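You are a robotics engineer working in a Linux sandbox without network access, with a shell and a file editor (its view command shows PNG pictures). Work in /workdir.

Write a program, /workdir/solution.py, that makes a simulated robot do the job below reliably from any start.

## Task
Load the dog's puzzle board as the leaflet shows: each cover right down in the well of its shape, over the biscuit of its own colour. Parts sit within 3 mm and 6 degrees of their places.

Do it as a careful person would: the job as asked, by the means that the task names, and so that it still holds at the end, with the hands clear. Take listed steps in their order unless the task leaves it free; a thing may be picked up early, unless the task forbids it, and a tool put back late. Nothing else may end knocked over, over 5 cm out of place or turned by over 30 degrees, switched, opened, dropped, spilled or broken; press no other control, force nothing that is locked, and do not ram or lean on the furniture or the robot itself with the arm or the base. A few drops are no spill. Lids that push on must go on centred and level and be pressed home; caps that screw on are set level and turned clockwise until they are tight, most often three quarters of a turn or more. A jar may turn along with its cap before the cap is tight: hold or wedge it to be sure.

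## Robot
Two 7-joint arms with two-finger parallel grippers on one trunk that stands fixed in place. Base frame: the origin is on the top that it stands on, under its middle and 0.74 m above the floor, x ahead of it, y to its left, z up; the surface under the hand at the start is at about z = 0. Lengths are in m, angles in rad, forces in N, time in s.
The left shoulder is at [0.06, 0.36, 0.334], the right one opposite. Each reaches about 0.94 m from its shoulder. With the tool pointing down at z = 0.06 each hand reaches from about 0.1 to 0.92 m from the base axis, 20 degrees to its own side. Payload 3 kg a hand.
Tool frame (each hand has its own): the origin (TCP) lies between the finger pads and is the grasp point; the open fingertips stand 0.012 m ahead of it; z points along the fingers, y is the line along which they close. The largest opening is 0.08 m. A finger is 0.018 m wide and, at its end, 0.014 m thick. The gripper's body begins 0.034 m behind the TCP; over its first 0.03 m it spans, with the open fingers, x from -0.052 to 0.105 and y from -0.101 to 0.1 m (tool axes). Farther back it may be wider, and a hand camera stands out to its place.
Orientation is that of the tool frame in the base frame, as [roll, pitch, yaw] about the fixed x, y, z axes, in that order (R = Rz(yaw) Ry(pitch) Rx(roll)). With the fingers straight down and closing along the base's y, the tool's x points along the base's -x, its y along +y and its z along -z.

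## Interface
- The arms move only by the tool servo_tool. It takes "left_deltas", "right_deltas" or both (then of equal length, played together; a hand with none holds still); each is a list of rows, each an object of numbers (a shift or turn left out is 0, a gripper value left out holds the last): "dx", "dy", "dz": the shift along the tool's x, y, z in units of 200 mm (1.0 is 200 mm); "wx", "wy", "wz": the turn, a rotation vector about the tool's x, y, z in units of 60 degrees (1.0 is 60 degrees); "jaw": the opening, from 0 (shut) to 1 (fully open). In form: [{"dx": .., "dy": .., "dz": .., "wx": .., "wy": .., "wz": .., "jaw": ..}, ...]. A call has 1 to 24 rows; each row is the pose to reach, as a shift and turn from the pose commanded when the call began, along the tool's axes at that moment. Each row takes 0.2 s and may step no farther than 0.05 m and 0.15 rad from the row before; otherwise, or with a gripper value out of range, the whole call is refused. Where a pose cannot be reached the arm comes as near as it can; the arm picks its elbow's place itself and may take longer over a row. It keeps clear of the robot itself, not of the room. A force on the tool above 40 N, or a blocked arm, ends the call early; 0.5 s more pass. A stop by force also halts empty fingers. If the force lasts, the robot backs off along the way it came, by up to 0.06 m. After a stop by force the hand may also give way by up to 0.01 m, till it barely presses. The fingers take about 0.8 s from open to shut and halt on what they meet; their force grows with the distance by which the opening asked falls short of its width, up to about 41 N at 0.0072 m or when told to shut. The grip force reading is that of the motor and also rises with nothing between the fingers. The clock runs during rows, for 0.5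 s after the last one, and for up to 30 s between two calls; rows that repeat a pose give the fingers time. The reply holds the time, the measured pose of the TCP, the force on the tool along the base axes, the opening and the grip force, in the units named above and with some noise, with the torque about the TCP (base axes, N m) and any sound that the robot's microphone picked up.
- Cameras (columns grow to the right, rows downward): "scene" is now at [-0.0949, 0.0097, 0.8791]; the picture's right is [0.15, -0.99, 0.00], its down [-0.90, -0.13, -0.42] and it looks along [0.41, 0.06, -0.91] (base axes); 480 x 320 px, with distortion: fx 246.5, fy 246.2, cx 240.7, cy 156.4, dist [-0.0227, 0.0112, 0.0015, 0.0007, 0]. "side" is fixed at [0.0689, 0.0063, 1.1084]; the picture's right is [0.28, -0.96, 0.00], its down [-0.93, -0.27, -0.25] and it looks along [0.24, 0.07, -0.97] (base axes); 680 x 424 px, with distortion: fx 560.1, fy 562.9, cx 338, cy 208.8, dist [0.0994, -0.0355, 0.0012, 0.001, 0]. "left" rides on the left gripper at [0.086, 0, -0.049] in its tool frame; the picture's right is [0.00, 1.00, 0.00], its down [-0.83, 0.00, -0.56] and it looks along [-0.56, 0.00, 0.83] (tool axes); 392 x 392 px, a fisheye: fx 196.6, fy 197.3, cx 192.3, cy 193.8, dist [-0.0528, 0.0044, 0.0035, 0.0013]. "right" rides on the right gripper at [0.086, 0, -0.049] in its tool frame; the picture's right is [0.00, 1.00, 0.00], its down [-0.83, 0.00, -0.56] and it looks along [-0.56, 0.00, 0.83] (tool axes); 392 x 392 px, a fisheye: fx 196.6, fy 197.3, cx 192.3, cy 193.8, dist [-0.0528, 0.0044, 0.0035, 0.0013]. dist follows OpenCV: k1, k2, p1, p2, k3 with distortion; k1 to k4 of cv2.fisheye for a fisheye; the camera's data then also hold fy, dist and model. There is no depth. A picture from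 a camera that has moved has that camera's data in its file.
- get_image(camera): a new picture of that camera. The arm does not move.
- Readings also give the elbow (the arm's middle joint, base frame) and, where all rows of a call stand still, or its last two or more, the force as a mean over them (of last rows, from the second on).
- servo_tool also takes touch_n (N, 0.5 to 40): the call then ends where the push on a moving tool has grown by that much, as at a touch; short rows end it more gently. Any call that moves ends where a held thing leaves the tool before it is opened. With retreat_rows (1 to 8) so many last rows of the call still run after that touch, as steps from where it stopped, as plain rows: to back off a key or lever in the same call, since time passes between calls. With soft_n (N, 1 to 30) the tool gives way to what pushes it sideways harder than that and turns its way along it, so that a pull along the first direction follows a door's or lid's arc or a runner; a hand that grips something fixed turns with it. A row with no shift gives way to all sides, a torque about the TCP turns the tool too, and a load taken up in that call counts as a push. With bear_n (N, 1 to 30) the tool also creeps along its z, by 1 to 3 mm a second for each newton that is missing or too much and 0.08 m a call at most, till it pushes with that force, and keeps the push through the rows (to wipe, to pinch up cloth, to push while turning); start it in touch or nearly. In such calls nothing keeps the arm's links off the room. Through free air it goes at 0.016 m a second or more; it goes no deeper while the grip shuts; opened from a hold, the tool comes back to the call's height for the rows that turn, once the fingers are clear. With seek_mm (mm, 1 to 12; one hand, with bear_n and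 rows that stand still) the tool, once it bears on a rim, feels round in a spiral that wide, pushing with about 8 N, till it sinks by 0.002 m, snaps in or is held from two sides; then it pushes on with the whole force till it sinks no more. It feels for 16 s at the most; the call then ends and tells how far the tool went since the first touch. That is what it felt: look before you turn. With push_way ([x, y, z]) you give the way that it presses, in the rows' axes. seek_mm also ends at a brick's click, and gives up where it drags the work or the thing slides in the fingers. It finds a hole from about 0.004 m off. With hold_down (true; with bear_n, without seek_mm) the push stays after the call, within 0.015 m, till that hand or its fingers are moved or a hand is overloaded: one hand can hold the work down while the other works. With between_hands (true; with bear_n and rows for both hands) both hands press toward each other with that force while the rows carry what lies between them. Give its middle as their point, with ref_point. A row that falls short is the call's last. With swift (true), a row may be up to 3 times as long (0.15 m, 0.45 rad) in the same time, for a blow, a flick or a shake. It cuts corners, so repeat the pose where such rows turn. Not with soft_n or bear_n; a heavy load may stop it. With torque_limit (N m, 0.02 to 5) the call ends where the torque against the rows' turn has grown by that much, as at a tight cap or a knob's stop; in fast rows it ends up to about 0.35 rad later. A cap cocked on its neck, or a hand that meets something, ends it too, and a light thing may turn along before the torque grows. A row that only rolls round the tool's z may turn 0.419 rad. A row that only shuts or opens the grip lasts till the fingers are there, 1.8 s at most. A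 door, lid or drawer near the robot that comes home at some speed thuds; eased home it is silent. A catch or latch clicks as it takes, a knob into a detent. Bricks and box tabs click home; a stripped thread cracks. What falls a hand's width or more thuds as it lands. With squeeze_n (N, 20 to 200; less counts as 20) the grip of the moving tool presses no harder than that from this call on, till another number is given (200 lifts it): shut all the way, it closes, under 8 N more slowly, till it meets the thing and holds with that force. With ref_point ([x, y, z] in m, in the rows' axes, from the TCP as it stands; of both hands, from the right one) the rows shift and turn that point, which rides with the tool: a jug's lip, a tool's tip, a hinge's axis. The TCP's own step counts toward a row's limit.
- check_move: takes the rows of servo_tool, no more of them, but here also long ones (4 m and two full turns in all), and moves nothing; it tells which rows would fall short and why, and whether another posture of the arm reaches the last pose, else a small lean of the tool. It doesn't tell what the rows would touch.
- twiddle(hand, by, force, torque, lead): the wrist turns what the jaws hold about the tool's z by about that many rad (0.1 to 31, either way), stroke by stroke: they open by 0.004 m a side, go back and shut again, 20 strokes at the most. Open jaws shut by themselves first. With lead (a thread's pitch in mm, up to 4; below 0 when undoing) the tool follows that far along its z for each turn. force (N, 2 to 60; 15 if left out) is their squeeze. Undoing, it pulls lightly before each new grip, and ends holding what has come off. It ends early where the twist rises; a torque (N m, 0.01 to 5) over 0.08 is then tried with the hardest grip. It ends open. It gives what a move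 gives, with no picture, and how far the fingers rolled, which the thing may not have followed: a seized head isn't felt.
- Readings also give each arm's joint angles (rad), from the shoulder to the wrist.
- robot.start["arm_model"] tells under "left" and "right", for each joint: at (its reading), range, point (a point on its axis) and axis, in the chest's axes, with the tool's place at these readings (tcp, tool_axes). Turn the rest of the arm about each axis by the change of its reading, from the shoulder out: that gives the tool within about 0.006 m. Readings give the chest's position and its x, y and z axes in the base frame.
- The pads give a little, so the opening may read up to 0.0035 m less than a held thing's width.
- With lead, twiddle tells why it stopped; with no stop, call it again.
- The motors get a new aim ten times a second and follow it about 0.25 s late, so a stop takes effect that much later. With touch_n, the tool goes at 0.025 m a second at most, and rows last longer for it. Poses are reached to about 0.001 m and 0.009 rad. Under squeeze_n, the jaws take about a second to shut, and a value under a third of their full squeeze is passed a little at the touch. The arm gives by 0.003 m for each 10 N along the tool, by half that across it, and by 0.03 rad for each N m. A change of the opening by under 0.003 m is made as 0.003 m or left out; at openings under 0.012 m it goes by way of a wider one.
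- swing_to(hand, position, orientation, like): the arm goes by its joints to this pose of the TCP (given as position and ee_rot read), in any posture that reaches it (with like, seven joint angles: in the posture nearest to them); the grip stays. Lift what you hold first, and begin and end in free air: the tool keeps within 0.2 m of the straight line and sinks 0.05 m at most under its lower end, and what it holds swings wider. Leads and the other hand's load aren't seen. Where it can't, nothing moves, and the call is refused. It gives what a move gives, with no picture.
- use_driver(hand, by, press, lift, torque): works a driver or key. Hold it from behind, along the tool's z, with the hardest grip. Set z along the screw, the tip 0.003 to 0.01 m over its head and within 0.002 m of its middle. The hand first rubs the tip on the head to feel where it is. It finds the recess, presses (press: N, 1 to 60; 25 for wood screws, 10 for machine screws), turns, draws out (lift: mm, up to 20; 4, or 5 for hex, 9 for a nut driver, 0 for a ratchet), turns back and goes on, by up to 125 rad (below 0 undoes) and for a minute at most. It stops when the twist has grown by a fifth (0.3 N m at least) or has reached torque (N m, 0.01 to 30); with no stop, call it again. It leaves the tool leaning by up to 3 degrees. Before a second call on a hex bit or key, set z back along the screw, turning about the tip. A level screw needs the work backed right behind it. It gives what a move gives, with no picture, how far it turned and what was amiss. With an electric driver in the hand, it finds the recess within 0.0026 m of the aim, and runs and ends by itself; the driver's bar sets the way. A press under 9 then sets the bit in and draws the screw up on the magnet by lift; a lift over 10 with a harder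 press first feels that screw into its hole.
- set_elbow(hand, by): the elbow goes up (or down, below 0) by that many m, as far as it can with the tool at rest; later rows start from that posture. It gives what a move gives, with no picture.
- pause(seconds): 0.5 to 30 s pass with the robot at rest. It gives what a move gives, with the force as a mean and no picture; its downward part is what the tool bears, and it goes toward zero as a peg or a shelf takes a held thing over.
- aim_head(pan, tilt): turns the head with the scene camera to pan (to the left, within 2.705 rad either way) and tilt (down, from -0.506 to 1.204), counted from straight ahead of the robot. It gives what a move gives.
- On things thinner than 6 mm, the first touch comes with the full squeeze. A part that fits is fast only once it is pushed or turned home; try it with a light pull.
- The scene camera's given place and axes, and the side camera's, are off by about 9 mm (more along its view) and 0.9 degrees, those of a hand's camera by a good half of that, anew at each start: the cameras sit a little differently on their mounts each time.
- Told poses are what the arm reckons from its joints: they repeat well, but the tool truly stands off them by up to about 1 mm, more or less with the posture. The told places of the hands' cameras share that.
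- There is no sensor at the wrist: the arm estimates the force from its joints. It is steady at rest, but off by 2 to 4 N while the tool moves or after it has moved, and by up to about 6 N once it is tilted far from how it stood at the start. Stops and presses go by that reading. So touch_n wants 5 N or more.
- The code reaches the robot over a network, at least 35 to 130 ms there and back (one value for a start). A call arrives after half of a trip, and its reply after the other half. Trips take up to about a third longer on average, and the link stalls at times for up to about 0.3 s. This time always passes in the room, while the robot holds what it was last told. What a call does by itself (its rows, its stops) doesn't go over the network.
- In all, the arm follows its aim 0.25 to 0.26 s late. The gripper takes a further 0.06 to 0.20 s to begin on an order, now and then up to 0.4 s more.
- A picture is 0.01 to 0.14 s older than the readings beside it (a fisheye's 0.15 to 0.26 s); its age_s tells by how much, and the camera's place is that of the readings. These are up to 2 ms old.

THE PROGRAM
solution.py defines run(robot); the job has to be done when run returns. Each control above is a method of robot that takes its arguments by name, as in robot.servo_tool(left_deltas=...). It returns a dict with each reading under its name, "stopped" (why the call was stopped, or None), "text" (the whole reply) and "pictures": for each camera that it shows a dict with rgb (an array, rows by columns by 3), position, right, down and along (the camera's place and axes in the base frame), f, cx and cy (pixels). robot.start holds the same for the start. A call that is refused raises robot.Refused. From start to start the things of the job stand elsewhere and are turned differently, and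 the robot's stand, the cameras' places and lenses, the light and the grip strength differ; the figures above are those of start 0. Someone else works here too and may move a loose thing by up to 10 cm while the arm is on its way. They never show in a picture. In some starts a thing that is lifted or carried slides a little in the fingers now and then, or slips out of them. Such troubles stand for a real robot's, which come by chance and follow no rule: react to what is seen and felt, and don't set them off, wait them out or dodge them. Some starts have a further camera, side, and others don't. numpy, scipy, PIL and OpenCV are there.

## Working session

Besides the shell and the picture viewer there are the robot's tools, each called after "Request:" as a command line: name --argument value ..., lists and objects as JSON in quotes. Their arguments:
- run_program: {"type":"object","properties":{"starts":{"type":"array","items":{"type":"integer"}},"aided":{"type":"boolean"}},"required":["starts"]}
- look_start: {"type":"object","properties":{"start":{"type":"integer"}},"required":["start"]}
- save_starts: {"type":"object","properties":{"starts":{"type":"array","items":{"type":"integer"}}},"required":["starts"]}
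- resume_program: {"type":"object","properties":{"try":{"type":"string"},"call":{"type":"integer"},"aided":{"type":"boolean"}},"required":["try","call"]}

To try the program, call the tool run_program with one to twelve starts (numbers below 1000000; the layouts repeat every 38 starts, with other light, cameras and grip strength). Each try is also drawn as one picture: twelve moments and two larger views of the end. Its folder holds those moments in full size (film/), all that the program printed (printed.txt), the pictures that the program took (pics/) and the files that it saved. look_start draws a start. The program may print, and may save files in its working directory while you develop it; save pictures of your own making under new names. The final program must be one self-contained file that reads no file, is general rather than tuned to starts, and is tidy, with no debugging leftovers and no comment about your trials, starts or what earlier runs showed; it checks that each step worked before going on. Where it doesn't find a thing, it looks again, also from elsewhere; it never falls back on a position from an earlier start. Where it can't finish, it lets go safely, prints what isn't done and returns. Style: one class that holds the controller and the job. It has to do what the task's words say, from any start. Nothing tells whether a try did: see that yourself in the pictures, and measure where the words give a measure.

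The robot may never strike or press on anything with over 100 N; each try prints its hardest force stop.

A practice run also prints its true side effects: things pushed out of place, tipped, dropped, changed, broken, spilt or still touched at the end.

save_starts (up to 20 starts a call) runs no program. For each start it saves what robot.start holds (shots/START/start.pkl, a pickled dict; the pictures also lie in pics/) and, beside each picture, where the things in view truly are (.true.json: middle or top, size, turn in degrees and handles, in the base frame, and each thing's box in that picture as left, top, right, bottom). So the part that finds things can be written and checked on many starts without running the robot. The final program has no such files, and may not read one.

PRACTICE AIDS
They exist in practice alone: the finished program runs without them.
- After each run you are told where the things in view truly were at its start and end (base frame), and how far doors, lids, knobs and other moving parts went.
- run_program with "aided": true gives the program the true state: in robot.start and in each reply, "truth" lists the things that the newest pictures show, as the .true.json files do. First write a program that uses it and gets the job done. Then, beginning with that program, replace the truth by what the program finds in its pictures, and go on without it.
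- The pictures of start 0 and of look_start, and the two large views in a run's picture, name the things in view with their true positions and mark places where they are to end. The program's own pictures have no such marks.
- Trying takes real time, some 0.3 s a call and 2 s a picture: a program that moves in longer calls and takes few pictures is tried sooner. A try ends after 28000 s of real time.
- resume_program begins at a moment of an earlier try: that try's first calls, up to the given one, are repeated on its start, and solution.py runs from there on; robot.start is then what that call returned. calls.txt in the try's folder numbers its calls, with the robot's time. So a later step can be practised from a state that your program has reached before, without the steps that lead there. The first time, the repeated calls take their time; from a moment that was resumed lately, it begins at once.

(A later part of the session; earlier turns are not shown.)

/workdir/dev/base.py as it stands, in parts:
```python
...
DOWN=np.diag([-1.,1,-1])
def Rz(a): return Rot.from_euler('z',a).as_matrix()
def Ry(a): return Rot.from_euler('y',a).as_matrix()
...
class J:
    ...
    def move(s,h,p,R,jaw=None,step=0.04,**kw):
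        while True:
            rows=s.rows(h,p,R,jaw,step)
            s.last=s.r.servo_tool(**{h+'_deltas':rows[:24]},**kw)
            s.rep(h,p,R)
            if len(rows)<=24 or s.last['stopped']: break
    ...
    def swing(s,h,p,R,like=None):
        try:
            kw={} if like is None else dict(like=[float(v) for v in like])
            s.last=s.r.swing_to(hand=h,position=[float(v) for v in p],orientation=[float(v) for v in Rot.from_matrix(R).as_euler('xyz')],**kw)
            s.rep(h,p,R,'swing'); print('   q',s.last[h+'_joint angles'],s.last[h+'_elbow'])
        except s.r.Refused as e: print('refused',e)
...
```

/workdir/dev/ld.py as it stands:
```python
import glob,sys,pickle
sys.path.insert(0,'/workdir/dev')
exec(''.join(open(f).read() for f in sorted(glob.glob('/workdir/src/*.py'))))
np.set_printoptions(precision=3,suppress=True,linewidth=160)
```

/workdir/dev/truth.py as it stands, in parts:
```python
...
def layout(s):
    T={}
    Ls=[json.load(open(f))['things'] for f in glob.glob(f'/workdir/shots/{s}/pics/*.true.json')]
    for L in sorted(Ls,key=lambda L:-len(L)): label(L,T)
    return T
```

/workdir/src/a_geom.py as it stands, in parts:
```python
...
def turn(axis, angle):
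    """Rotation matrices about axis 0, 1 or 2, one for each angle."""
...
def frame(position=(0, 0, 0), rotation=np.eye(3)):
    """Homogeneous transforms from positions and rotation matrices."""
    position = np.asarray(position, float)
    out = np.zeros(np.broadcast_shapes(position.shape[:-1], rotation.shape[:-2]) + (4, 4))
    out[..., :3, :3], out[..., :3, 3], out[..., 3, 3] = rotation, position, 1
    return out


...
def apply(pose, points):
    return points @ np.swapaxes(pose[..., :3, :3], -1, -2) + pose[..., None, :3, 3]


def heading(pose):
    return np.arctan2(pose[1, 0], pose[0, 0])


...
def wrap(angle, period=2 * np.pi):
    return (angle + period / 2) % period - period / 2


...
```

View /workdir/v/a.png

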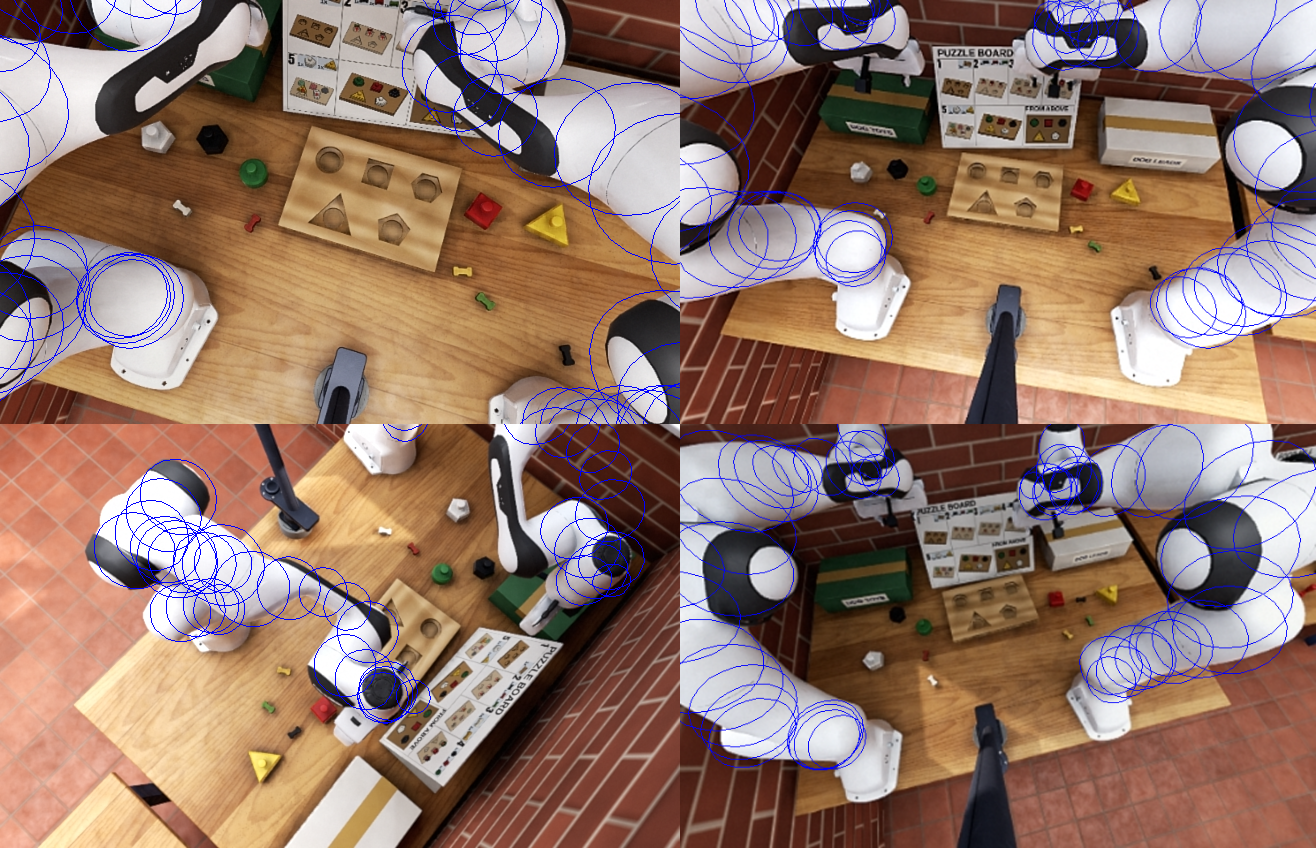

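```bash
cd /workdir; cat > src/b_arm.py <<'EOF'
# ---------------------------------------------------------------- the arms

# The right arm is described; the left one is its mirror image.
MIRROR = {"left": np.diag([1.0, -1.0, 1.0, 1.0]), "right": np.eye(4)}
SHOULDER = np.array([0.06, -0.36, 0.334])
UPPER_ARM, FOREARM = np.array([0.0825, 0, 0.316]), np.array([-0.0825, 0, 0.384])
WRIST, TOOL = np.array([-0.088, 0, 0]), np.array([0, 0, 0.207])
# Each joint: the axis it turns about, and the way from it to the next joint.
JOINTS = ((2, 0 * UP), (1, 0 * UP), (2, UPPER_ARM), (1, FOREARM), (2, 0 * UP), (1, WRIST), (2, TOOL))
PARKED = np.array([0, -0.35, 0, 1.75, 0, np.pi - 1.4, 0])

# Balls that enclose the links: link, middle (from the link's far end) and radius, in mm.
LINK_BALLS = np.array([
    (0, 0, 0, -170, 62), (0, 0, -10, -110, 64), (0, 0, -40, -50, 64), (0, 0, -70, 0, 62),
    (1, 0, 70, 0, 62), (1, 0, 40, 50, 64), (1, 0, 10, 110, 64), (1, 0, 0, 165, 62),
    (2, -82, 0, -100, 62), (2, -45, 30, -50, 60), (2, 0, 55, 0, 58),
    (3, 82, -55, -384, 58), (3, 45, -30, -334, 60), (3, 0, 0, -284, 62),
    (4, 0, 0, -225, 60), (4, 0, 40, -175, 52), (4, 0, 75, -120, 42), (4, 0, 85, -65, 42), (4, 0, 75, 0, 56),
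    (5, 88, 0, 0, 56), (5, 44, 0, 0, 54), (5, 0, 0, -38, 50), (5, 0, 0, 15, 50),
    (6, 0, 0, -140, 48), (6, -42, 42, -128, 32)])
LINK_RADII = LINK_BALLS[:, 4] / 1000
UPPER, LOWER = slice(0, 8), slice(17, None)
GRIPPER_BALLS = np.array(
    [(0, y, -50, 19) for y in range(-87, 88, 29)] + [(0, y, -82, 32) for y in range(-75, 76, 30)]
    + [(-40, 0, -58, 21), (-40, 0, -76, 21), (93, 0, -66, 24), (65, 0, -82, 20), (40, 0, -95, 20)])
FINGER_BALLS = np.array([(x, y, z, r) for x in (-3, 3) for y, z, r in
                         ((7, 5, 7.5), (8, -4, 8.5), (11, -15, 11), (13, -27, 14))])


def arm_shape(hand, angles):
    """The tool's pose and the middles of the link balls at these joint angles."""
    rotation, position, balls = np.eye(3), SHOULDER, []
    for index, (axis, way) in enumerate(JOINTS):
        rotation = rotation @ turn(axis, angles[..., index])
        position = position + rotation @ way
        balls.append(apply(frame(position, rotation), LINK_BALLS[LINK_BALLS[:, 0] == index, 1:4] / 1000))
    mirror = MIRROR[hand]
    return mirror @ frame(position, rotation) @ mirror, np.concatenate(balls, -2) @ mirror[:3, :3]


def hand_balls(opening):
    """Middles and radii of the balls round the gripper and its fingers, in the tool frame."""
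    finger = FINGER_BALLS + (0, 500 * opening, 0, 0)
    return np.vstack([GRIPPER_BALLS, finger, finger * (1, -1, 1, 1)]) / 1000


def postures(hand, pose, limits):
    """All joint angles that put the tool at this pose, over a fine sweep of the last joint."""
    pose = MIRROR[hand] @ pose @ MIRROR[hand]
    q7 = np.arange(*limits[6], 0.02)
    wrist = pose[:3, :3] @ turn(2, -q7)
    back = np.einsum("nji,nj->ni", wrist, SHOULDER - pose[:3, 3]) + TOOL + WRIST
    upper, fore = np.linalg.norm(UPPER_ARM), np.linalg.norm(FOREARM)
    found = []
    with np.errstate(invalid="ignore"):
        bend = np.arccos(((back ** 2).sum(1) - upper ** 2 - fore ** 2) / (2 * upper * fore))
        q4 = bend + np.arccos(UPPER_ARM @ FOREARM / (upper * fore))
        seen = -FOREARM - turn(1, -q4) @ UPPER_ARM
        spread = np.arccos(seen[:, 2] / np.hypot(back[:, 0], back[:, 2]))
        for flip, over in product((1, -1), repeat=2):
            q6 = np.arctan2(-back[:, 0], back[:, 2]) + flip * spread
            way = np.einsum("nij,nj->ni", turn(1, q6), back)
            q5 = np.arctan2(seen[:, 1], seen[:, 0]) - np.arctan2(way[:, 1], way[:, 0])
            rest = wrist @ turn(1, -q6) @ turn(2, -q5) @ turn(1, -q4)
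            q1 = np.arctan2(over * rest[:, 1, 2], over * rest[:, 0, 2])
            q3 = np.arctan2(over * rest[:, 2, 1], -over * rest[:, 2, 0])
            found.append(np.c_[q1, over * np.arccos(rest[:, 2, 2]), q3, q4, wrap(q5), wrap(q6), q7])
        found = np.vstack(found)
        return found[((found > limits[:, 0]) & (found < limits[:, 1])).all(1)]


def strain(angles, limits):
    """How awkward postures are: twisted, or near the ends of the joints."""
    room = np.minimum(angles - limits[:, 0], limits[:, 1] - angles)
    return angles ** 2 @ (0.1, 0.05, 0.5, 0, 0.5, 0, 0.03) + 6 * (np.maximum(0.3 - room, 0) ** 2).sum(-1)


def block(pose, half_x, half_y, rounding, top, x=0.0, y=0.0):
    """An obstacle: an upright prism on a rounded rectangle, set at x, y in the frame of pose."""
    return (*(pose @ (x, y, 0, 1))[:2], heading(pose), half_x, half_y, rounding, top)


def gap(middles, radii, blocks):
    """The least distance between balls and blocks."""
    x, y, yaw, half_x, half_y, rounding, top = np.array(blocks).T
    dx, dy = middles[..., 0, None] - x, middles[..., 1, None] - y
    along = abs(dx * np.cos(yaw) + dy * np.sin(yaw)) - half_x
    across = abs(dy * np.cos(yaw) - dx * np.sin(yaw)) - half_y
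    beside = np.hypot(np.maximum(along, 0), np.maximum(across, 0)) - rounding
    above = middles[..., 2, None] - top
    return (np.hypot(np.maximum(beside, 0), np.maximum(above, 0)).min(-1) - radii).min(-1)


def ball_gap(middles, radii, others, other_radii):
    """The least distance between two sets of balls."""
    apart = np.linalg.norm(middles[..., :, None, :] - others[..., None, :, :], axis=-1)
    return (apart - radii[:, None] - other_radii).min((-1, -2))


EOF
cat > dev/t1.py <<'EOF'
exec(open('/workdir/dev/ld.py').read())
import time
d=pickle.load(open('shots/0/start.pkl','rb')); lim=np.array(d['arm_model']['left']['range'])
rng=np.random.default_rng(0)
for h in HANDS:
  for i in range(4):
    q=rng.uniform(*lim.T); q[3]=rng.uniform(.6,3); P,B=arm_shape(h,q); t=time.time(); Q=postures(h,P,lim); t=time.time()-t
    print(len(Q),abs(arm_shape(h,Q)[0]-P).max(),abs(Q-q).max(1).min(),t)
  print(arm_shape(h,np.array(d[h+'_joint angles']))[0][:3,3],d[h+'_position'])
EOF
python dev/t1.py
python - <<'EOF'
import sys; sys.path.insert(0,'/workdir/dev')
from truth import *
for s in range(38):
    T=layout(s); o=[]
    P={k:v for k,v in T.items() if isinstance(k,tuple)}
    for k,v in P.items():
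        r=np.hypot(v[0]-.06,abs(v[1])-.36); m=np.hypot(v[0],v[1])
        if r<.2 or m<.2: o.append(f"{k[0]}-{k[1][0]}({v[0]:.2f},{v[1]:.2f}) r={r:.3f} rel={np.degrees((v[3]-np.arctan2(v[1]-np.sign(v[1])*.36,v[0]-.06)+np.pi/2)%np.pi-np.pi/2):.0f}")
    dm=min((np.hypot(*(a[:2]-b[:2])),k,l) for k,a in P.items() for l,b in P.items() if k<l)
    print(s,np.round(T['board'][[0,1]],2),round(np.degrees(T['board'][3])),f'dmin {dm[0]:.3f}',' '.join(o))
EOF
```

```text
0 [0.37 0.04] -91 dmin 0.070 black-b(0.18,-0.38) r=0.123 rel=36 white-b(0.24,0.41) r=0.191 rel=55
1 [ 0.37 -0.  ] -91 dmin 0.068 
2 [ 0.37 -0.04] -91 dmin 0.101 yellow-b(0.14,-0.20) r=0.180 rel=79
3 [0.37 0.02] -177 dmin 0.070 
4 [0.3  0.04] 174 dmin 0.062 green-b(0.16,-0.24) r=0.160 rel=64 red-b(0.14,0.22) r=0.160 rel=39
5 [ 0.45 -0.09] -87 dmin 0.096 
6 [ 0.38 -0.05] -90 dmin 0.107 yellow-b(0.15,-0.10) r=0.273 rel=42
7 [0.4  0.05] -84 dmin 0.079 
8 [ 0.24 -0.04] -2 dmin 0.078 green-b(0.03,-0.19) r=0.174 rel=-41 red-c(0.24,-0.29) r=0.197 rel=25 black-b(0.20,-0.36) r=0.137 rel=-9 white-b(0.08,0.22) r=0.145 rel=-87 white-c(0.24,0.40) r=0.190 rel=14
9 [ 0.44 -0.05] -90 dmin 0.056 green-b(0.16,-0.21) r=0.174 rel=79 black-b(0.24,-0.36) r=0.178 rel=50
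10 [ 0.24 -0.15] -177 dmin 0.086 red-b(0.12,0.10) r=0.269 rel=2 yellow-b(0.20,-0.33) r=0.141 rel=49
11 [ 0.38 -0.1 ] -175 dmin 0.056 
12 [0.38 0.  ] -90 dmin 0.106 green-b(0.15,-0.23) r=0.160 rel=1 black-b(0.25,-0.36) r=0.187 rel=-56
13 [ 0.43 -0.02] -84 dmin 0.074 
14 [0.37 0.02] 3 dmin 0.083 white-b(0.24,0.36) r=0.180 rel=87
15 [0.34 0.  ] -90 dmin 0.051 green-b(0.09,-0.16) r=0.203 rel=-10 yellow-b(0.13,-0.18) r=0.196 rel=56 white-b(0.24,0.28) r=0.193 rel=-50
16 [ 0.32 -0.03] 11 dmin 0.085 green-b(0.10,-0.14) r=0.220 rel=0 black-b(0.20,-0.31) r=0.143 rel=13 white-c(0.26,0.34) r=0.198 rel=-40
17 [0.37 0.  ] 3 dmin 0.089 white-b(0.22,0.29) r=0.169 rel=67
18 [ 0.37 -0.01] -88 dmin 0.071 red-b(0.13,0.14) r=0.226 rel=-40
19 [0.36 0.04] -177 dmin 0.086 green-b(0.14,-0.12) r=0.257 rel=-53 black-b(0.22,-0.29) r=0.178 rel=-30
20 [0.34 0.  ] -90 dmin 0.087 green-b(0.20,-0.33) r=0.141 rel=-17
21 [0.44 0.05] -90 dmin 0.072 
22 [ 0.42 -0.1 ] -101 dmin 0.063 green-b(0.25,-0.32) r=0.193 rel=39
23 [ 0.38 -0.05] -90 dmin 0.064 black-b(0.15,-0.21) r=0.173 rel=-32
24 [ 0.28 -0.08] -180 dmin 0.078 green-b(0.20,-0.37) r=0.137 rel=-26 black-b(0.17,-0.44) r=0.135 rel=-23 white-b(0.16,0.22) r=0.174 rel=-13
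25 [ 0.38 -0.05] -90 dmin 0.076 green-b(0.22,-0.32) r=0.165 rel=-81 red-b(0.16,0.05) r=0.329 rel=-88 black-c(0.23,0.34) r=0.167 rel=77 white-b(0.22,0.24) r=0.197 rel=-3
26 [ 0.46 -0.04] -92 dmin 0.074 white-b(0.18,0.31) r=0.134 rel=16
27 [ 0.38 -0.  ] -88 dmin 0.090 green-b(0.20,-0.23) r=0.190 rel=58 red-b(0.18,0.09) r=0.296 rel=-45 black-b(0.17,-0.31) r=0.116 rel=-74
28 [ 0.37 -0.11] -85 dmin 0.085 white-b(0.13,0.14) r=0.230 rel=17 white-c(0.24,0.31) r=0.190 rel=57
29 [0.45 0.06] -93 dmin 0.040 black-b(0.20,-0.25) r=0.172 rel=40
30 [0.3  0.04] -161 dmin 0.081 red-b(0.18,0.29) r=0.136 rel=75 yellow-b(0.07,-0.16) r=0.197 rel=-46
31 [ 0.36 -0.14] -164 dmin 0.096 green-b(0.19,-0.33) r=0.130 rel=55 red-b(0.11,-0.07) r=0.296 rel=-81
32 [0.4  0.01] -90 dmin 0.074 green-b(0.12,-0.25) r=0.125 rel=48 black-b(0.20,-0.32) r=0.144 rel=-71 yellow-b(0.16,-0.07) r=0.311 rel=56
33 [0.34 0.  ] -92 dmin 0.086 black-b(0.17,-0.30) r=0.123 rel=62
34 [ 0.31 -0.02] -159 dmin 0.069 green-b(0.20,-0.36) r=0.138 rel=60 black-b(0.22,-0.42) r=0.173 rel=72 white-b(0.12,0.26) r=0.119 rel=12 white-c(0.24,0.32) r=0.188 rel=1
35 [0.36 0.  ] -89 dmin 0.089 green-b(0.18,-0.28) r=0.143 rel=-60
36 [ 0.38 -0.05] -90 dmin 0.070 black-b(0.18,-0.29) r=0.144 rel=-74
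37 [ 0.43 -0.04] -89 dmin 0.075 Traceback (most recent call last):
  File "/workdir/dev/t1.py", line 7, in <module>
    q=rng.uniform(*lim.T); q[3]=rng.uniform(.6,3); P,B=arm_shape(h,q); t=time.time(); Q=postures(h,P,lim); t=time.time()-t
                                                                                        ~~~~~~~~^^^^^^^^^
  File "<string>", line 123, in postures
    return c_einsum(*operands, **kwargs)
ValueError: einstein sum subscripts string contains too many subscripts for operand 1
```

```bash
cd /workdir; sed -i 's|back = np.einsum("nji,nj->ni", wrist, SHOULDER - pose\[:3, 3\]) + TOOL + WRIST|back = (SHOULDER - pose[:3, 3]) @ wrist + TOOL + WRIST|' src/b_arm.py; python dev/t1.py; python - <<'EOF'
import pickle
L,P=pickle.load(open('/workdir/runs/009_start21/log.pkl','rb'))
for i in (0,6,13,33): print(P[i][4])
EOF
grep -n "check_move" -A0 runs/009_start21/calls.txt | head -3
```

```text
104 8.560860353945543e-16 0.022843943853338766 0.0009522438049316406
235 6.106226635438361e-16 0.004916791637068041 0.0007255077362060547
551 8.43769498715119e-15 0.0008898256916718417 0.000728607177734375
153 8.326672684688674e-16 0.010159253723956319 0.0007126331329345703
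[0.467 0.351 0.322] [0.4669, 0.3515, 0.321]
252 9.71445146547012e-16 0.008774840731550604 0.0007278919219970703
383 1.0547118733938987e-15 0.0004922885352939277 0.0006551742553710938
578 6.938893903907228e-16 0.005453037567880958 0.0006546974182128906
162 6.106226635438361e-16 0.0006461363255771957 0.0006794929504394531
[ 0.543 -0.041  0.283] [0.5435, -0.0404, 0.2838]
left hand would fall short: row 2 (row 2: the arm would meet the robot's body; short by 0.143 m and 0.0 rad; no clear posture reaches the last pose from here)
left hand would fall short: row 2 (row 2: the arm would meet the robot's body; short by 0.118 m and 0.0 rad; another posture of the arm reaches the last pose)
left hand would fall short: row 1, 2 (row 1: the arm would meet the robot's body; short by 0.031 m and 0.157 rad; no clear posture reaches the last pose from here)
left hand would fall short: row 2 (row 2: the arm would meet the robot's body; short by 0.175 m and 0.0 rad; no clear posture reaches the last pose from here)
10:10 12.6 s check_move
11:11 12.6 s check_move
12:12 12.6 s check_move
```

```bash
cd /workdir; cat dev/base.py > solution.py; cat >> solution.py <<'EOF'
import re
def run(robot):
    j=J(robot)
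    park=[0,-0.35,0,1.75,0,1.74,0]
    j.move('right',[0.45,-0.36,0.35],DOWN)
    j.swing('left',[0.48,0.36,0.6],DOWN,park)
    out=[]
    S=np.array([.06,-.36,0])
    for az in (-20,20,60,100):
        e=np.array([np.cos(np.radians(az)),np.sin(np.radians(az)),0])
        j.swing('right',S+e*0.3+[0,0,0.17],Rz(np.radians(az))@Ry(0.5)@DOWN,[np.radians(az),0,0,2.6,0,1,0])
        for lean in (20,35,50):
            for yaw in (-60,-40,-20,0,20,40,60):
                R=Rz(np.radians(az+yaw))@Ry(np.radians(lean))@DOWN
                a=S+e*0.3+[0,0,.02]; b=S+e*0.05+[0,0,.02]
                rows=j.rows('right',a,R,step=10)[-1:]+j.rows('right',b,R,step=10)[-1:]
                t=robot.check_move(right_deltas=rows)['text']
                m=re.search(r'row 2: (.*?); short by ([\d.]+) m and ([\d.]+)',t)
                r=0.05+float(m[2]) if m else 0.05
                rows=j.rows('right',a,R,step=10)[-1:]+j.rows('right',S+e*0.12+[0,0,.02],R,step=10)[-1:]
                t2=robot.check_move(right_deltas=rows)['text']
                out.append((az,lean,yaw,r,t,t2)); print(az,lean,yaw,round(r,3),m and (m[1],m[3]),'row 1:' in t,'|',t2[-60:])
    pickle.dump(out,open('log.pkl','wb'))
EOF
```

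```text
(no output)
```

Request:
run_program --starts '[21]' --aided true

```text
start 21: the program ran to its end; ended at 17 s after 174 calls; force stops 0; side effects: none; picture: runs/010_start21/film.png
truly, at the start (base frame, m): puzzle board middle [0.435, 0.05, 0.013], turned -90.0 degrees; bone biscuit middle [0.343, -0.168, 0.008], turned -46.0 degrees; round cover middle [0.503, 0.26, 0.028], turned -10.0 degrees; bone biscuit middle [0.362, 0.259, 0.008], turned -39.0 degrees; square cover middle [0.437, -0.176, 0.028], turned -29.0 degrees; bone biscuit middle [0.252, -0.221, 0.008], turned 173.0 degrees; six-sided cover middle [0.493, 0.347, 0.028], turned -67.0 degrees; bone biscuit middle [0.437, -0.248, 0.008], turned 33.0 degrees; three-sided cover middle [0.427, -0.397, 0.028], turned 46.0 degrees; bone biscuit middle [0.402, 0.334, 0.008], turned 152.0 degrees; five-sided cover middle [0.355, 0.438, 0.028], turned -36.0 degrees; leaflet middle [0.706, 0.036, 0.133], turned -91.0 degrees; dog leads carton middle [0.67, -0.39, 0.045], turned -88.0 degrees; dog toys carton middle [0.665, 0.5, 0.045], turned -93.0 degrees
truly, at the end (base frame, m): puzzle board middle [0.435, 0.05, 0.013], turned -90.0 degrees; bone biscuit middle [0.343, -0.168, 0.008], turned -46.0 degrees; round cover middle [0.503, 0.26, 0.028], turned -10.0 degrees; bone biscuit middle [0.362, 0.259, 0.008], turned -39.0 degrees; square cover middle [0.437, -0.176, 0.028], turned -29.0 degrees; bone biscuit middle [0.252, -0.221, 0.008], turned 173.0 degrees; six-sided cover middle [0.493, 0.347, 0.028], turned -67.0 degrees; bone biscuit middle [0.437, -0.248, 0.008], turned 33.0 degrees; three-sided cover middle [0.427, -0.397, 0.028], turned 46.0 degrees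; bone biscuit middle [0.402, 0.334, 0.008], turned 152.0 degrees; five-sided cover middle [0.355, 0.438, 0.028], turned -36.0 degrees
, '0.0') False | tool turned by [-0.209, 0.07, 0.14] rad about the base axes)
60 50 0 0.129 ("the arm would meet the robot's body", '0.0') False | ol turned by [-0.227, -0.017, 0.14] rad about the base axes)
60 50 20 0.132 ("the arm would meet the robot's body", '0.0') False | ol turned by [-0.209, -0.087, 0.14] rad about the base axes)
60 50 40 0.131 ("the arm would meet the robot's body", '0.0') False | d 0.0 rad; no clear posture reaches the last pose from here)
60 50 60 0.153 ("the arm would meet the robot's body", '0.0') False | d 0.0 rad; no clear posture reaches the last pose from here)
refused it found no way there; nothing moved
100 20 -60 0.05 None True |  0.14 rad; no clear posture reaches the last pose from here)
100 20 -40 0.05 None True |  0.07 rad; no clear posture reaches the last pose from here)
100 20 -20 0.05 None True | 0.157 rad; no clear posture reaches the last pose from here)
100 20 0 0.05 None True | 0.262 rad; no clear posture reaches the last pose from here)
100 20 20 0.05 None True | 0.297 rad; no clear posture reaches the last pose from here)
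100 20 40 0.05 None True | 0.419 rad; no clear posture reaches the last pose from here)
100 20 60 0.05 None True | 0.559 rad; no clear posture reaches the last pose from here)
100 35 -60 0.05 None True |  0.14 rad; no clear posture reaches the last pose from here)
100 35 -40 0.05 None True | 0.035 rad; no clear posture reaches the last pose from here)
100 35 -20 0.05 None True | tool turned by [-0.524, 0.087, 0.0] rad about the base axes)
100 35 0 0.05 None True | l turned by [-0.314, -0.367, 0.209] rad about the base axes)
100 35 20 0.05 None True | 0.401 rad; no clear posture reaches the last pose from here)
100 35 40 0.05 None True | 0.489 rad; no clear posture reaches the last pose from here)
100 35 60 0.05 None True | 0.681 rad; no clear posture reaches the last pose from here)
100 50 -60 0.05 None True | 0.175 rad; no clear posture reaches the last pose from here)
100 50 -40 0.05 None True | tool turned by [-0.454, 0.262, 0.0] rad about the base axes)
100 50 -20 0.05 None True | tool turned by [-0.262, 0.052, 0.0] rad about the base axes)
100 50 0 0.05 None True | ol turned by [-0.209, 0.087, -0.14] rad about the base axes)
100 50 20 0.05 None True | 0.559 rad; no clear posture reaches the last pose from here)
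100 50 40 0.05 None True | 0.628 rad; no clear posture reaches the last pose from here)
100 50 60 0.05 None True | 0.785 rad; no clear posture reaches the last pose from here)
```

```bash
cd /workdir; grep -v '^100\|^-20\|^20\|^60' runs/010_start21/printed.txt | cut -c1-150; cat > dev/t2.py <<'EOF'
exec(open('/workdir/dev/ld.py').read())
d=pickle.load(open('shots/0/start.pkl','rb')); lim=np.array(d['arm_model']['left']['range'])
out=pickle.load(open('runs/010_start21/log.pkl','rb'))
H=hand_balls(.08)
for az,lean,yaw,r,t,t2 in out:
    if az==100: continue
    e=np.array([np.cos(np.radians(az)),np.sin(np.radians(az)),0]); R=turn(2,np.radians(az+yaw))@turn(1,np.radians(lean))@DOWN
    P=frame(np.array([.06,-.36,.02])+e*r,R); Q=postures('right',P,lim)
    s='' 
    if len(Q):
        q=Q[strain(Q,lim).argmin()]; T,B=arm_shape('right',q); hb=apply(T,H[:,:3])
        rr=np.hypot(hb[:,0]-.06,hb[:,1]+.36)-H[:,3]
        s=f"q={q.round(2)} hand r {rr.min():.3f}({rr.argmin()}) wrist {ball_gap(B[LOWER],LINK_RADII[LOWER],B[UPPER],LINK_RADII[UPPER]):.3f}"
    if az==20 or lean==50: print(az,lean,yaw,round(r,3),t.split('row 2:')[-1][1:22],s,'OTHER' if 'another' in t2 else '')
EOF
python dev/t2.py
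```

```text
 right [ 0.45 -0.36  0.35] err [-0.8 -0.3 -0.5] [ 4. -2. -2.] None [0.4, 1.1, 0.0] 0.0802 2.0
swing left [0.48 0.36 0.6 ] err [-0.5  0.3  0.3] [-6. -2. -2.] None [2.0, 0.9, -1.1] 0.0802 3.9
   q [0.042, -0.356, -0.033, 1.752, -0.007, 1.744, 0.009] [0.0269, 0.3639, 0.659]
swing right [ 0.3419 -0.4626  0.17  ] err [ 0.1  0.2 -0.2] [ 2.  0. -1.] None [1.4, -1.5, -0.9] 0.0802 5.4
   q [-0.356, -0.157, 0.007, 2.681, 0.003, 1.117, -0.002] [0.0899, -0.3709, 0.6591]
swing right [ 0.3419 -0.2574  0.17  ] err [ 0.2  0.1 -0.2] [-6. -3.  2.] None [0.1, -2.2, -0.8] 0.0802 9.3
   q [0.321, -0.155, 0.03, 2.681, 0.0, 1.117, 0.002] [0.0899, -0.3469, 0.6589]
swing right [ 0.21   -0.1002  0.17  ] err [-0.1  0.5 -0.4] [-1.  0. -1.] None [-0.9, -1.3, 0.4] 0.0802 13.2
   q [1.007, -0.154, 0.04, 2.679, 0.007, 1.117, -0.003] [0.0748, -0.3301, 0.659]
refused it found no way there; nothing moved
-20 50 -60 0.141 the arm would meet th q=[-0.75  0.3  -0.    2.94  0.7   0.79 -0.09] hand r 0.092(30) wrist 0.096 
-20 50 -40 0.127 the arm would meet th q=[-0.6   0.31 -0.03  2.94  0.46  0.79 -0.07] hand r 0.090(30) wrist 0.098 
-20 50 -20 0.127 the arm would meet th q=[-0.48  0.31 -0.01  2.91  0.22  0.79 -0.03] hand r 0.094(15) wrist 0.106 
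-20 50 0 0.123 the arm would meet th q=[-0.27  0.31 -0.06  2.92  0.04  0.79 -0.03] hand r 0.090(15) wrist 0.105 
-20 50 20 0.127 the arm would meet th q=[-0.12  0.31 -0.07  2.91 -0.18  0.79 -0.01] hand r 0.094(15) wrist 0.105 
-20 50 40 0.128 the arm would meet th q=[ 0.07  0.31 -0.1   2.94 -0.39  0.77  0.01] hand r 0.091(22) wrist 0.082 
-20 50 60 0.155 the arm would meet th q=[ 0.23  0.31 -0.16  2.92 -0.63  0.78  0.01] hand r 0.105(22) wrist 0.071 
20 20 -60 0.183 joint 4 at its end (1 q=[ 0.61  0.17 -0.16  3.04  1.32  0.36 -0.19] hand r 0.111(0) wrist 0.072 
20 20 -40 0.166 joint 4 at its end (1 q=[-1.71  0.9   1.07  3.03 -1.53  0.87  1.35] hand r 0.100(15) wrist -0.043 
20 20 -20 0.182 the arm would meet th q=[ 1.24  0.22 -0.65  3.04  0.97  0.39 -0.41] hand r 0.099(15) wrist 0.054 
20 20 0 0.183 the arm would meet th q=[-0.78  0.28  0.79  3.03 -0.9   0.39  0.59] hand r 0.094(15) wrist -0.021 
20 20 20 0.195 the arm would meet th q=[-0.04  0.17  0.27  3.04 -0.68  0.32  0.21] hand r 0.112(15) wrist 0.023 
20 20 40 0.166 joint 4 at its end (1 q=[-1.21  0.6   1.17  3.03 -1.52  0.86  0.47] hand r 0.100(15) wrist -0.049 
20 20 60 0.184 joint 4 at its end (1 q=[-0.02  0.17  0.26  3.03 -1.34  0.37  0.19] hand r 0.112(6) wrist 0.006 
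20 35 -60 0.163 the arm would meet th q=[-0.    0.19  0.15  3.02  0.9   0.54 -0.07] hand r 0.104(0) wrist 0.078 
20 35 -40 0.149 the arm would meet th q=[ 0.24  0.19 -0.02  3.03  0.65  0.55 -0.09] hand r 0.098(15) wrist 0.072 
20 35 -20 0.155 the arm would meet th q=[0.13 0.19 0.12 3.01 0.24 0.54 0.01] hand r 0.096(15) wrist 0.081 
20 35 0 0.154 the arm would meet th q=[ 0.25  0.19  0.08  3.01 -0.05  0.55  0.03] hand r 0.092(15) wrist 0.082 
20 35 20 0.155 the arm would meet th q=[ 0.42  0.19 -0.    3.01 -0.31  0.55  0.03] hand r 0.096(15) wrist 0.076 
20 35 40 0.148 the arm would meet th q=[ 0.45  0.19  0.02  3.04 -0.65  0.55  0.09] hand r 0.097(15) wrist 0.041 
20 35 60 0.167 the arm would meet th q=[ 0.5   0.19  0.03  3.01 -0.94  0.58  0.09] hand r 0.107(6) wrist 0.032 
20 50 -60 0.152 the arm would meet th q=[-0.2   0.31  0.13  2.92  0.65  0.78 -0.03] hand r 0.102(30) wrist 0.105 
20 50 -40 0.131 the arm would meet th q=[-0.07  0.31  0.11  2.93  0.39  0.77 -0.01] hand r 0.094(30) wrist 0.101 
20 50 -20 0.131 the arm would meet th q=[0.11 0.31 0.07 2.9  0.17 0.8  0.01] hand r 0.098(15) wrist 0.110 
20 50 0 0.128 the arm would meet th q=[ 0.26  0.31  0.07  2.9  -0.04  0.8   0.03] hand r 0.095(15) wrist 0.111 
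20 50 20 0.131 the arm would meet th q=[ 0.46  0.31  0.03  2.9  -0.23  0.8   0.03] hand r 0.098(15) wrist 0.109 
20 50 40 0.131 the arm would meet th q=[ 0.63  0.31  0.    2.93 -0.45  0.79  0.05] hand r 0.094(22) wrist 0.084 
20 50 60 0.155 the arm would meet th q=[ 0.79  0.31 -0.04  2.91 -0.69  0.8   0.05] hand r 0.105(22) wrist 0.071 
60 50 -60 0.155 the arm would meet th q=[0.32 0.32 0.28 2.92 0.57 0.75 0.03] hand r 0.105(30) wrist 0.106 
60 50 -40 0.131 the arm would meet th q=[0.46 0.31 0.24 2.94 0.3  0.75 0.05] hand r 0.094(30) wrist 0.100 
60 50 -20 0.132 the arm would meet th q=[0.65 0.32 0.2  2.9  0.09 0.79 0.07] hand r 0.099(15) wrist 0.112 
60 50 0 0.129 the arm would meet th q=[ 0.85  0.32  0.16  2.9  -0.1   0.81  0.07] hand r 0.096(15) wrist 0.113 
60 50 20 0.132 the arm would meet th q=[ 1.04  0.32  0.12  2.9  -0.29  0.82  0.07] hand r 0.099(15) wrist 0.106 
60 50 40 0.131 the arm would meet th q=[ 1.2   0.31  0.1   2.92 -0.5   0.81  0.09] hand r 0.094(22) wrist 0.082 
60 50 60 0.153 the arm would meet th q=[ 1.34  0.31  0.08  2.91 -0.74  0.83  0.09] hand r 0.103(22) wrist 0.070 
```

```bash
cd /workdir; cat dev/base.py > solution.py; cat >> solution.py <<'EOF'
def run(robot):
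    j=J(robot)
    park=[0,-0.35,0,1.75,0,1.74,0]
    j.move('right',[0.45,-0.36,0.35],DOWN)
    j.swing('left',[0.48,0.36,0.6],DOWN,park)
    h='right'
    def err(p,R):
        p1,R1=j.pose(h); return np.r_[(p1-p)*1000,Rot.from_matrix(R1@R.T).as_rotvec()*1000]
    def go(d,R,n=2,still=0,**kw):
        rows=[dict(zip(('dx','dy','dz'),map(float,R.T@np.array(d)*min(1,i/n)/0.2))) for i in range(1,n+1+still)]
        j.last=robot.servo_tool(right_deltas=rows,**kw)
    for k,(x,y,yaw) in enumerate([(.35,0,0),(.45,.1,1.2),(.3,-.1,-1),(.4,-.2,.4),(.25,.1,2),(.48,-.05,0)]):
        R=Rz(yaw)@DOWN; p=np.array([x,y,.16]); j.swing(h,p,R,[.6,.2,0,2.2,0,.7,0]); 
        j.last=robot.pause(seconds=0.5); print(' pause',err(p,R).round(1))
        j.last=robot.pause(seconds=1.5); print(' pause',err(p,R).round(1))
        c=p.copy()
        def step(d,tag,**kw):
            nonlocal c,p
            p=p+[0,0,d[2]]; c=c+d; go(d,R,**kw); print(' ',tag,err(p,R).round(1),'vs cmd',err(c,R)[:3].round(1),j.last['right_contact_force'],j.last['stopped'])
        step(np.array([0,0,-.02]),'down20')
        j.last=robot.pause(seconds=0.5); print('  pause',err(p,R).round(1))
        for i in range(3):
            e=err(p,R)/1000; step(np.array([-e[0],-e[1],-.004 if k%2 else 0]),'corr',still=2)
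        step(np.array([0,0,-.012]),'touch',n=6,touch_n=6)
        step(np.array([0,0,-.012]),'touch',n=6,touch_n=6)
EOF
```

```text
(no output)
```

Request:
run_program --starts '[21]' --aided true

```text
start 21: the program ran to its end; ended at 96 s after 62 calls; force stops 0; side effects: none; picture: runs/011_start21/film.png
truly, at the start (base frame, m): puzzle board middle [0.435, 0.05, 0.013], turned -90.0 degrees; bone biscuit middle [0.343, -0.168, 0.008], turned -46.0 degrees; round cover middle [0.503, 0.26, 0.028], turned -10.0 degrees; bone biscuit middle [0.362, 0.259, 0.008], turned -39.0 degrees; square cover middle [0.437, -0.176, 0.028], turned -29.0 degrees; bone biscuit middle [0.252, -0.221, 0.008], turned 173.0 degrees; six-sided cover middle [0.493, 0.347, 0.028], turned -67.0 degrees; bone biscuit middle [0.437, -0.248, 0.008], turned 33.0 degrees; three-sided cover middle [0.427, -0.397, 0.028], turned 46.0 degrees; bone biscuit middle [0.402, 0.334, 0.008], turned 152.0 degrees; five-sided cover middle [0.355, 0.438, 0.028], turned -36.0 degrees; leaflet middle [0.706, 0.036, 0.133], turned -91.0 degrees; dog leads carton middle [0.67, -0.39, 0.045], turned -88.0 degrees; dog toys carton middle [0.665, 0.5, 0.045], turned -93.0 degrees
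truly, at the end (base frame, m): puzzle board middle [0.435, 0.05, 0.013], turned -90.0 degrees; bone biscuit middle [0.343, -0.168, 0.008], turned -46.0 degrees; round cover middle [0.503, 0.26, 0.028], turned -10.0 degrees; bone biscuit middle [0.362, 0.259, 0.008], turned -39.0 degrees; square cover middle [0.437, -0.176, 0.028], turned -29.0 degrees; bone biscuit middle [0.252, -0.221, 0.008], turned 173.0 degrees; six-sided cover middle [0.493, 0.347, 0.028], turned -67.0 degrees; bone biscuit middle [0.437, -0.248, 0.008], turned 33.0 degrees; three-sided cover middle [0.427, -0.397, 0.028], turned 46.0 degrees; bone biscuit middle [0.402, 0.334, 0.008], turned 152.0 degrees; five-sided cover middle [0.355, 0.438, 0.028], turned -36.0 degrees; leaflet middle [0.706, 0.036, 0.133], turned -91.0 degrees; dog leads carton middle [0.67, -0.39, 0.045], turned -88.0 degrees
.3 -1.6] vs cmd [-0.2  0.1  0.3] [-0.1, 0.5, -0.1] None
swing right [ 0.4  -0.2   0.16] err [-0.4 -0.3  0.1] [-3. -1.  2.] None [-1.1, 0.0, -0.4] 0.0802 54.0
   q [0.031, -0.194, 0.443, 2.798, 0.161, 0.525, -0.075] [0.0711, -0.3242, 0.6579]
 pause [-0.2  0.  -0.2 -3.3 -1.4 -0.4]
 pause [-0.2  0.  -0.2 -3.3 -1.4 -0.4]
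  down20 [ 0.1 -0.1 -0.2 -3.3 -1.4 -0.4] vs cmd [ 0.1 -0.1 -0.2] [0.0, 0.3, 1.4] None
  pause [ 0.2 -0.1  0.  -3.3 -1.4 -0.4]
  corr [ 0.4  0.2 -0.2 -3.3 -1.4 -0.4] vs cmd [ 0.6  0.1 -0.2] [-0.5, -0.7, 1.3] None
  corr [-0.7  0.   0.1 -3.3 -1.4 -0.4] vs cmd [-0.1  0.1  0.1] [-0.1, -1.1, 1.1] None
  corr [-0.1  0.4  0.3 -3.3 -1.4 -0.4] vs cmd [-0.2  0.5  0.3] [-1.1, -0.8, 1.4] None
  touch [-0.1  0.1 -0.4 -3.3 -1.4 -0.4] vs cmd [-0.2  0.2 -0.4] [-0.2, 0.2, 1.0] None
  touch [-0.1 -0.1  0.1 -3.3 -1.4 -2.4] vs cmd [-0.2  0.   0.1] [-2.0, -1.0, 1.6] None
swing right [0.25 0.1  0.16] err [0.  0.7 0.1] [-3.  2.  6.] None [0.1, -0.5, -0.2] 0.0802 68.4
   q [0.518, 0.171, 0.649, 2.398, -0.178, 0.618, -0.698] [0.1382, -0.258, 0.6341]
 pause [-0.2  0.1 -0.5 -1.5  3.3  0.6]
 pause [-0.2  0.1 -0.5 -1.5  3.3  0.6]
  down20 [-0.2 -0.1 -0.1 -1.5  3.3  0.6] vs cmd [-0.2 -0.1 -0.1] [0.2, -1.1, 1.0] None
  pause [ 0.  -0.1  0.  -1.5  3.3  0.6]
  corr [-0.1 -0.1  0.  -1.5  3.3  0.6] vs cmd [-0.1 -0.2  0. ] [0.2, -1.1, 0.9] None
  corr [ 0.  -0.1  0.  -1.5  3.3  0.6] vs cmd [-0.1 -0.3  0. ] [0.2, -1.1, 0.9] None
  corr [ 0.  -0.2  0.  -1.5  3.3  0.6] vs cmd [-0.1 -0.5  0. ] [0.3, -1.1, 0.9] None
  touch [ 0.1 -0.3 -0.3 -1.5  3.3  0.6] vs cmd [ 0.  -0.6 -0.3] [-0.3, -0.2, 1.8] None
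  touch [ 0.4  0.  -0.4 -0.7  1.4  0.6] vs cmd [ 0.3 -0.3 -0.4] [0.6, -0.3, 0.7] None
swing right [ 0.48 -0.05  0.16] err [0.4 0.  0.2] [ 2.  2. -2.] None [-0.6, -0.3, -1.2] 0.0802 83.7
   q [1.098, 0.215, -0.456, 2.316, 0.161, 0.641, 0.524] [0.156, -0.2522, 0.6269]
 pause [ 0.   0.2 -0.1  0.4  2.  -0.4]
 pause [ 0.   0.3 -0.1  0.4  2.  -0.4]
  down20 [ 0.6  0.1 -0.4  1.6  2.  -0.4] vs cmd [ 0.6  0.1 -0.4] [-0.4, -0.8, -0.4] None
  pause [ 0.3  0.  -0.3  0.4  2.  -0.4]
  corr [-0.2 -0.1  0.1  0.4  2.  -0.4] vs cmd [ 0.1 -0.1  0.1] [-0.7, 0.5, 0.5] None
  corr [-0.4 -0.1 -0.1  0.4  2.  -0.4] vs cmd [-0.3 -0.2 -0.1] [0.0, 0.7, 1.7] None
  corr [ 0.2  0.2  0.1  0.4  2.  -0.4] vs cmd [-0.1  0.   0.1] [0.1, 0.5, 1.1] None
  touch [ 0.  -0.3 -0.2  0.4  2.  -0.4] vs cmd [-0.3 -0.5 -0.2] [-0.1, 0.4, 2.1] None
  touch [ 0.   0.3 -0.6  0.4  2.  -0.4] vs cmd [-0.3  0.1 -0.6] [1.5, -0.9, 0.2] None
```

```bash
cd /workdir; grep -v '   q ' runs/011_start21/printed.txt | cut -c1-130 | head -48
```

```text
 right [ 0.45 -0.36  0.35] err [1.  0.1 0.2] [ 2. -0. -2.] None [-0.8, 0.5, -0.7] 0.0802 2.7
swing left [0.48 0.36 0.6 ] err [-0.3 -0.1 -0.1] [-6. -2. -2.] None [0.2, -0.6, -1.4] 0.0802 4.9
swing right [0.35 0.   0.16] err [ 0.1 -0.4  0. ] [-4. -0.  0.] None [0.4, -0.4, -1.4] 0.0802 8.2
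 pause [ 0.2 -0.4  0.  -3.6 -0.   0.4]
 pause [ 0.2 -0.4  0.  -3.6 -0.   0.4]
  down20 [ 0.1  0.  -0.6 -3.6 -0.   0.4] vs cmd [ 0.1  0.  -0.6] [0.2, 0.3, 1.4] None
  pause [ 0.1  0.  -0.3 -3.6 -0.   0.4]
  corr [ 0.1  0.  -0.4 -3.6 -0.   0.4] vs cmd [ 0.2  0.  -0.4] [0.3, 0.3, 1.3] None
  corr [ 0.1  0.  -0.4 -3.6 -0.   0.4] vs cmd [ 0.3  0.  -0.4] [0.3, 0.3, 1.3] None
  corr [ 0.1  0.  -0.4 -3.6 -0.   0.4] vs cmd [ 0.4  0.  -0.4] [0.2, 0.3, 1.3] None
  touch [-0.3  0.1 -0.4 -3.6 -0.   0.4] vs cmd [ 0.   0.1 -0.4] [-0.2, -0.1, 1.0] None
  touch [-0.3  0.4  0.5 -3.6 -0.   0.4] vs cmd [0.  0.4 0.5] [-0.2, 0.2, 1.1] None
swing right [0.45 0.1  0.16] err [ 0.1 -0.3 -0.4] [3. 3. 1.] None [-0.6, -1.0, 0.2] 0.0802 23.1
 pause [ 0.   0.  -0.2  3.2  2.6 -1.4]
 pause [ 0.   0.  -0.2  3.2  2.6 -1.4]
  down20 [ 0.1  0.  -0.3  3.2  2.6 -1.4] vs cmd [ 0.1  0.  -0.3] [0.7, -0.5, 1.6] None
  pause [ 0.1  0.   0.   3.2  2.6 -1.4]
  corr [ 0.1  0.2 -0.1  3.2  2.6 -1.4] vs cmd [ 0.2  0.2 -0.1] [0.0, -1.0, 1.8] None
  corr [-0.1  0.1  0.3  3.2  2.6 -1.4] vs cmd [0.1 0.3 0.3] [-0.2, -0.8, 2.0] None
  corr [-0.3  0.   0.4  3.2  2.6 -1.4] vs cmd [-0.2  0.3  0.4] [0.0, -0.8, 1.3] None
  touch [-0.1 -0.1 -0.3  3.2  2.6 -1.4] vs cmd [ 0.   0.2 -0.3] [-0.3, 0.1, 0.8] None
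  touch [ 0.2  0.1 -0.6  3.2  2.6 -1.4] vs cmd [ 0.3  0.4 -0.6] [0.3, -1.1, 0.7] None
swing right [ 0.3  -0.1   0.16] err [ 0.3 -0.1 -0.1] [ 1.  2. -4.] None [0.1, -0.1, 0.3] 0.0802 38.6
 pause [ 0.3  0.  -0.2 -0.9  1.3 -1.6]
 pause [ 0.3  0.  -0.1 -0.9  1.3 -1.6]
  down20 [-0.1 -0.3  0.2 -0.9  1.3 -1.6] vs cmd [-0.1 -0.3  0.2] [-0.5, -0.5, 0.1] None
  pause [-0.1 -0.3  0.3 -0.9  1.3 -1.6]
  corr [-0.1 -0.3  0.3 -0.9  1.3 -1.6] vs cmd [-0.2 -0.6  0.3] [-0.3, -0.6, 0.1] None
  corr [-0.1 -0.3  0.3 -0.9  1.3 -1.6] vs cmd [-0.3 -0.9  0.3] [-0.3, -0.6, 0.2] None
  corr [-0.2  0.8  0.1 -0.9  1.3 -1.6] vs cmd [-0.5 -0.1  0.1] [-0.3, -1.2, -0.2] None
  touch [-0.1  0.9 -0.2 -0.9  1.3 -1.6] vs cmd [-0.4  0.  -0.2] [0.0, 0.3, 0.9] None
  touch [ 0.1  1.   0.3 -0.9  1.3 -1.6] vs cmd [-0.2  0.1  0.3] [-0.1, 0.5, -0.1] None
swing right [ 0.4  -0.2   0.16] err [-0.4 -0.3  0.1] [-3. -1.  2.] None [-1.1, 0.0, -0.4] 0.0802 54.0
 pause [-0.2  0.  -0.2 -3.3 -1.4 -0.4]
 pause [-0.2  0.  -0.2 -3.3 -1.4 -0.4]
  down20 [ 0.1 -0.1 -0.2 -3.3 -1.4 -0.4] vs cmd [ 0.1 -0.1 -0.2] [0.0, 0.3, 1.4] None
  pause [ 0.2 -0.1  0.  -3.3 -1.4 -0.4]
  corr [ 0.4  0.2 -0.2 -3.3 -1.4 -0.4] vs cmd [ 0.6  0.1 -0.2] [-0.5, -0.7, 1.3] None
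  corr [-0.7  0.   0.1 -3.3 -1.4 -0.4] vs cmd [-0.1  0.1  0.1] [-0.1, -1.1, 1.1] None
  corr [-0.1  0.4  0.3 -3.3 -1.4 -0.4] vs cmd [-0.2  0.5  0.3] [-1.1, -0.8, 1.4] None
  touch [-0.1  0.1 -0.4 -3.3 -1.4 -0.4] vs cmd [-0.2  0.2 -0.4] [-0.2, 0.2, 1.0] None
  touch [-0.1 -0.1  0.1 -3.3 -1.4 -2.4] vs cmd [-0.2  0.   0.1] [-2.0, -1.0, 1.6] None
swing right [0.25 0.1  0.16] err [0.  0.7 0.1] [-3.  2.  6.] None [0.1, -0.5, -0.2] 0.0802 68.4
 pause [-0.2  0.1 -0.5 -1.5  3.3  0.6]
 pause [-0.2  0.1 -0.5 -1.5  3.3  0.6]
  down20 [-0.2 -0.1 -0.1 -1.5  3.3  0.6] vs cmd [-0.2 -0.1 -0.1] [0.2, -1.1, 1.0] None
  pause [ 0.  -0.1  0.  -1.5  3.3  0.6]
  corr [-0.1 -0.1  0.  -1.5  3.3  0.6] vs cmd [-0.1 -0.2  0. ] [0.2, -1.1, 0.9] None
```

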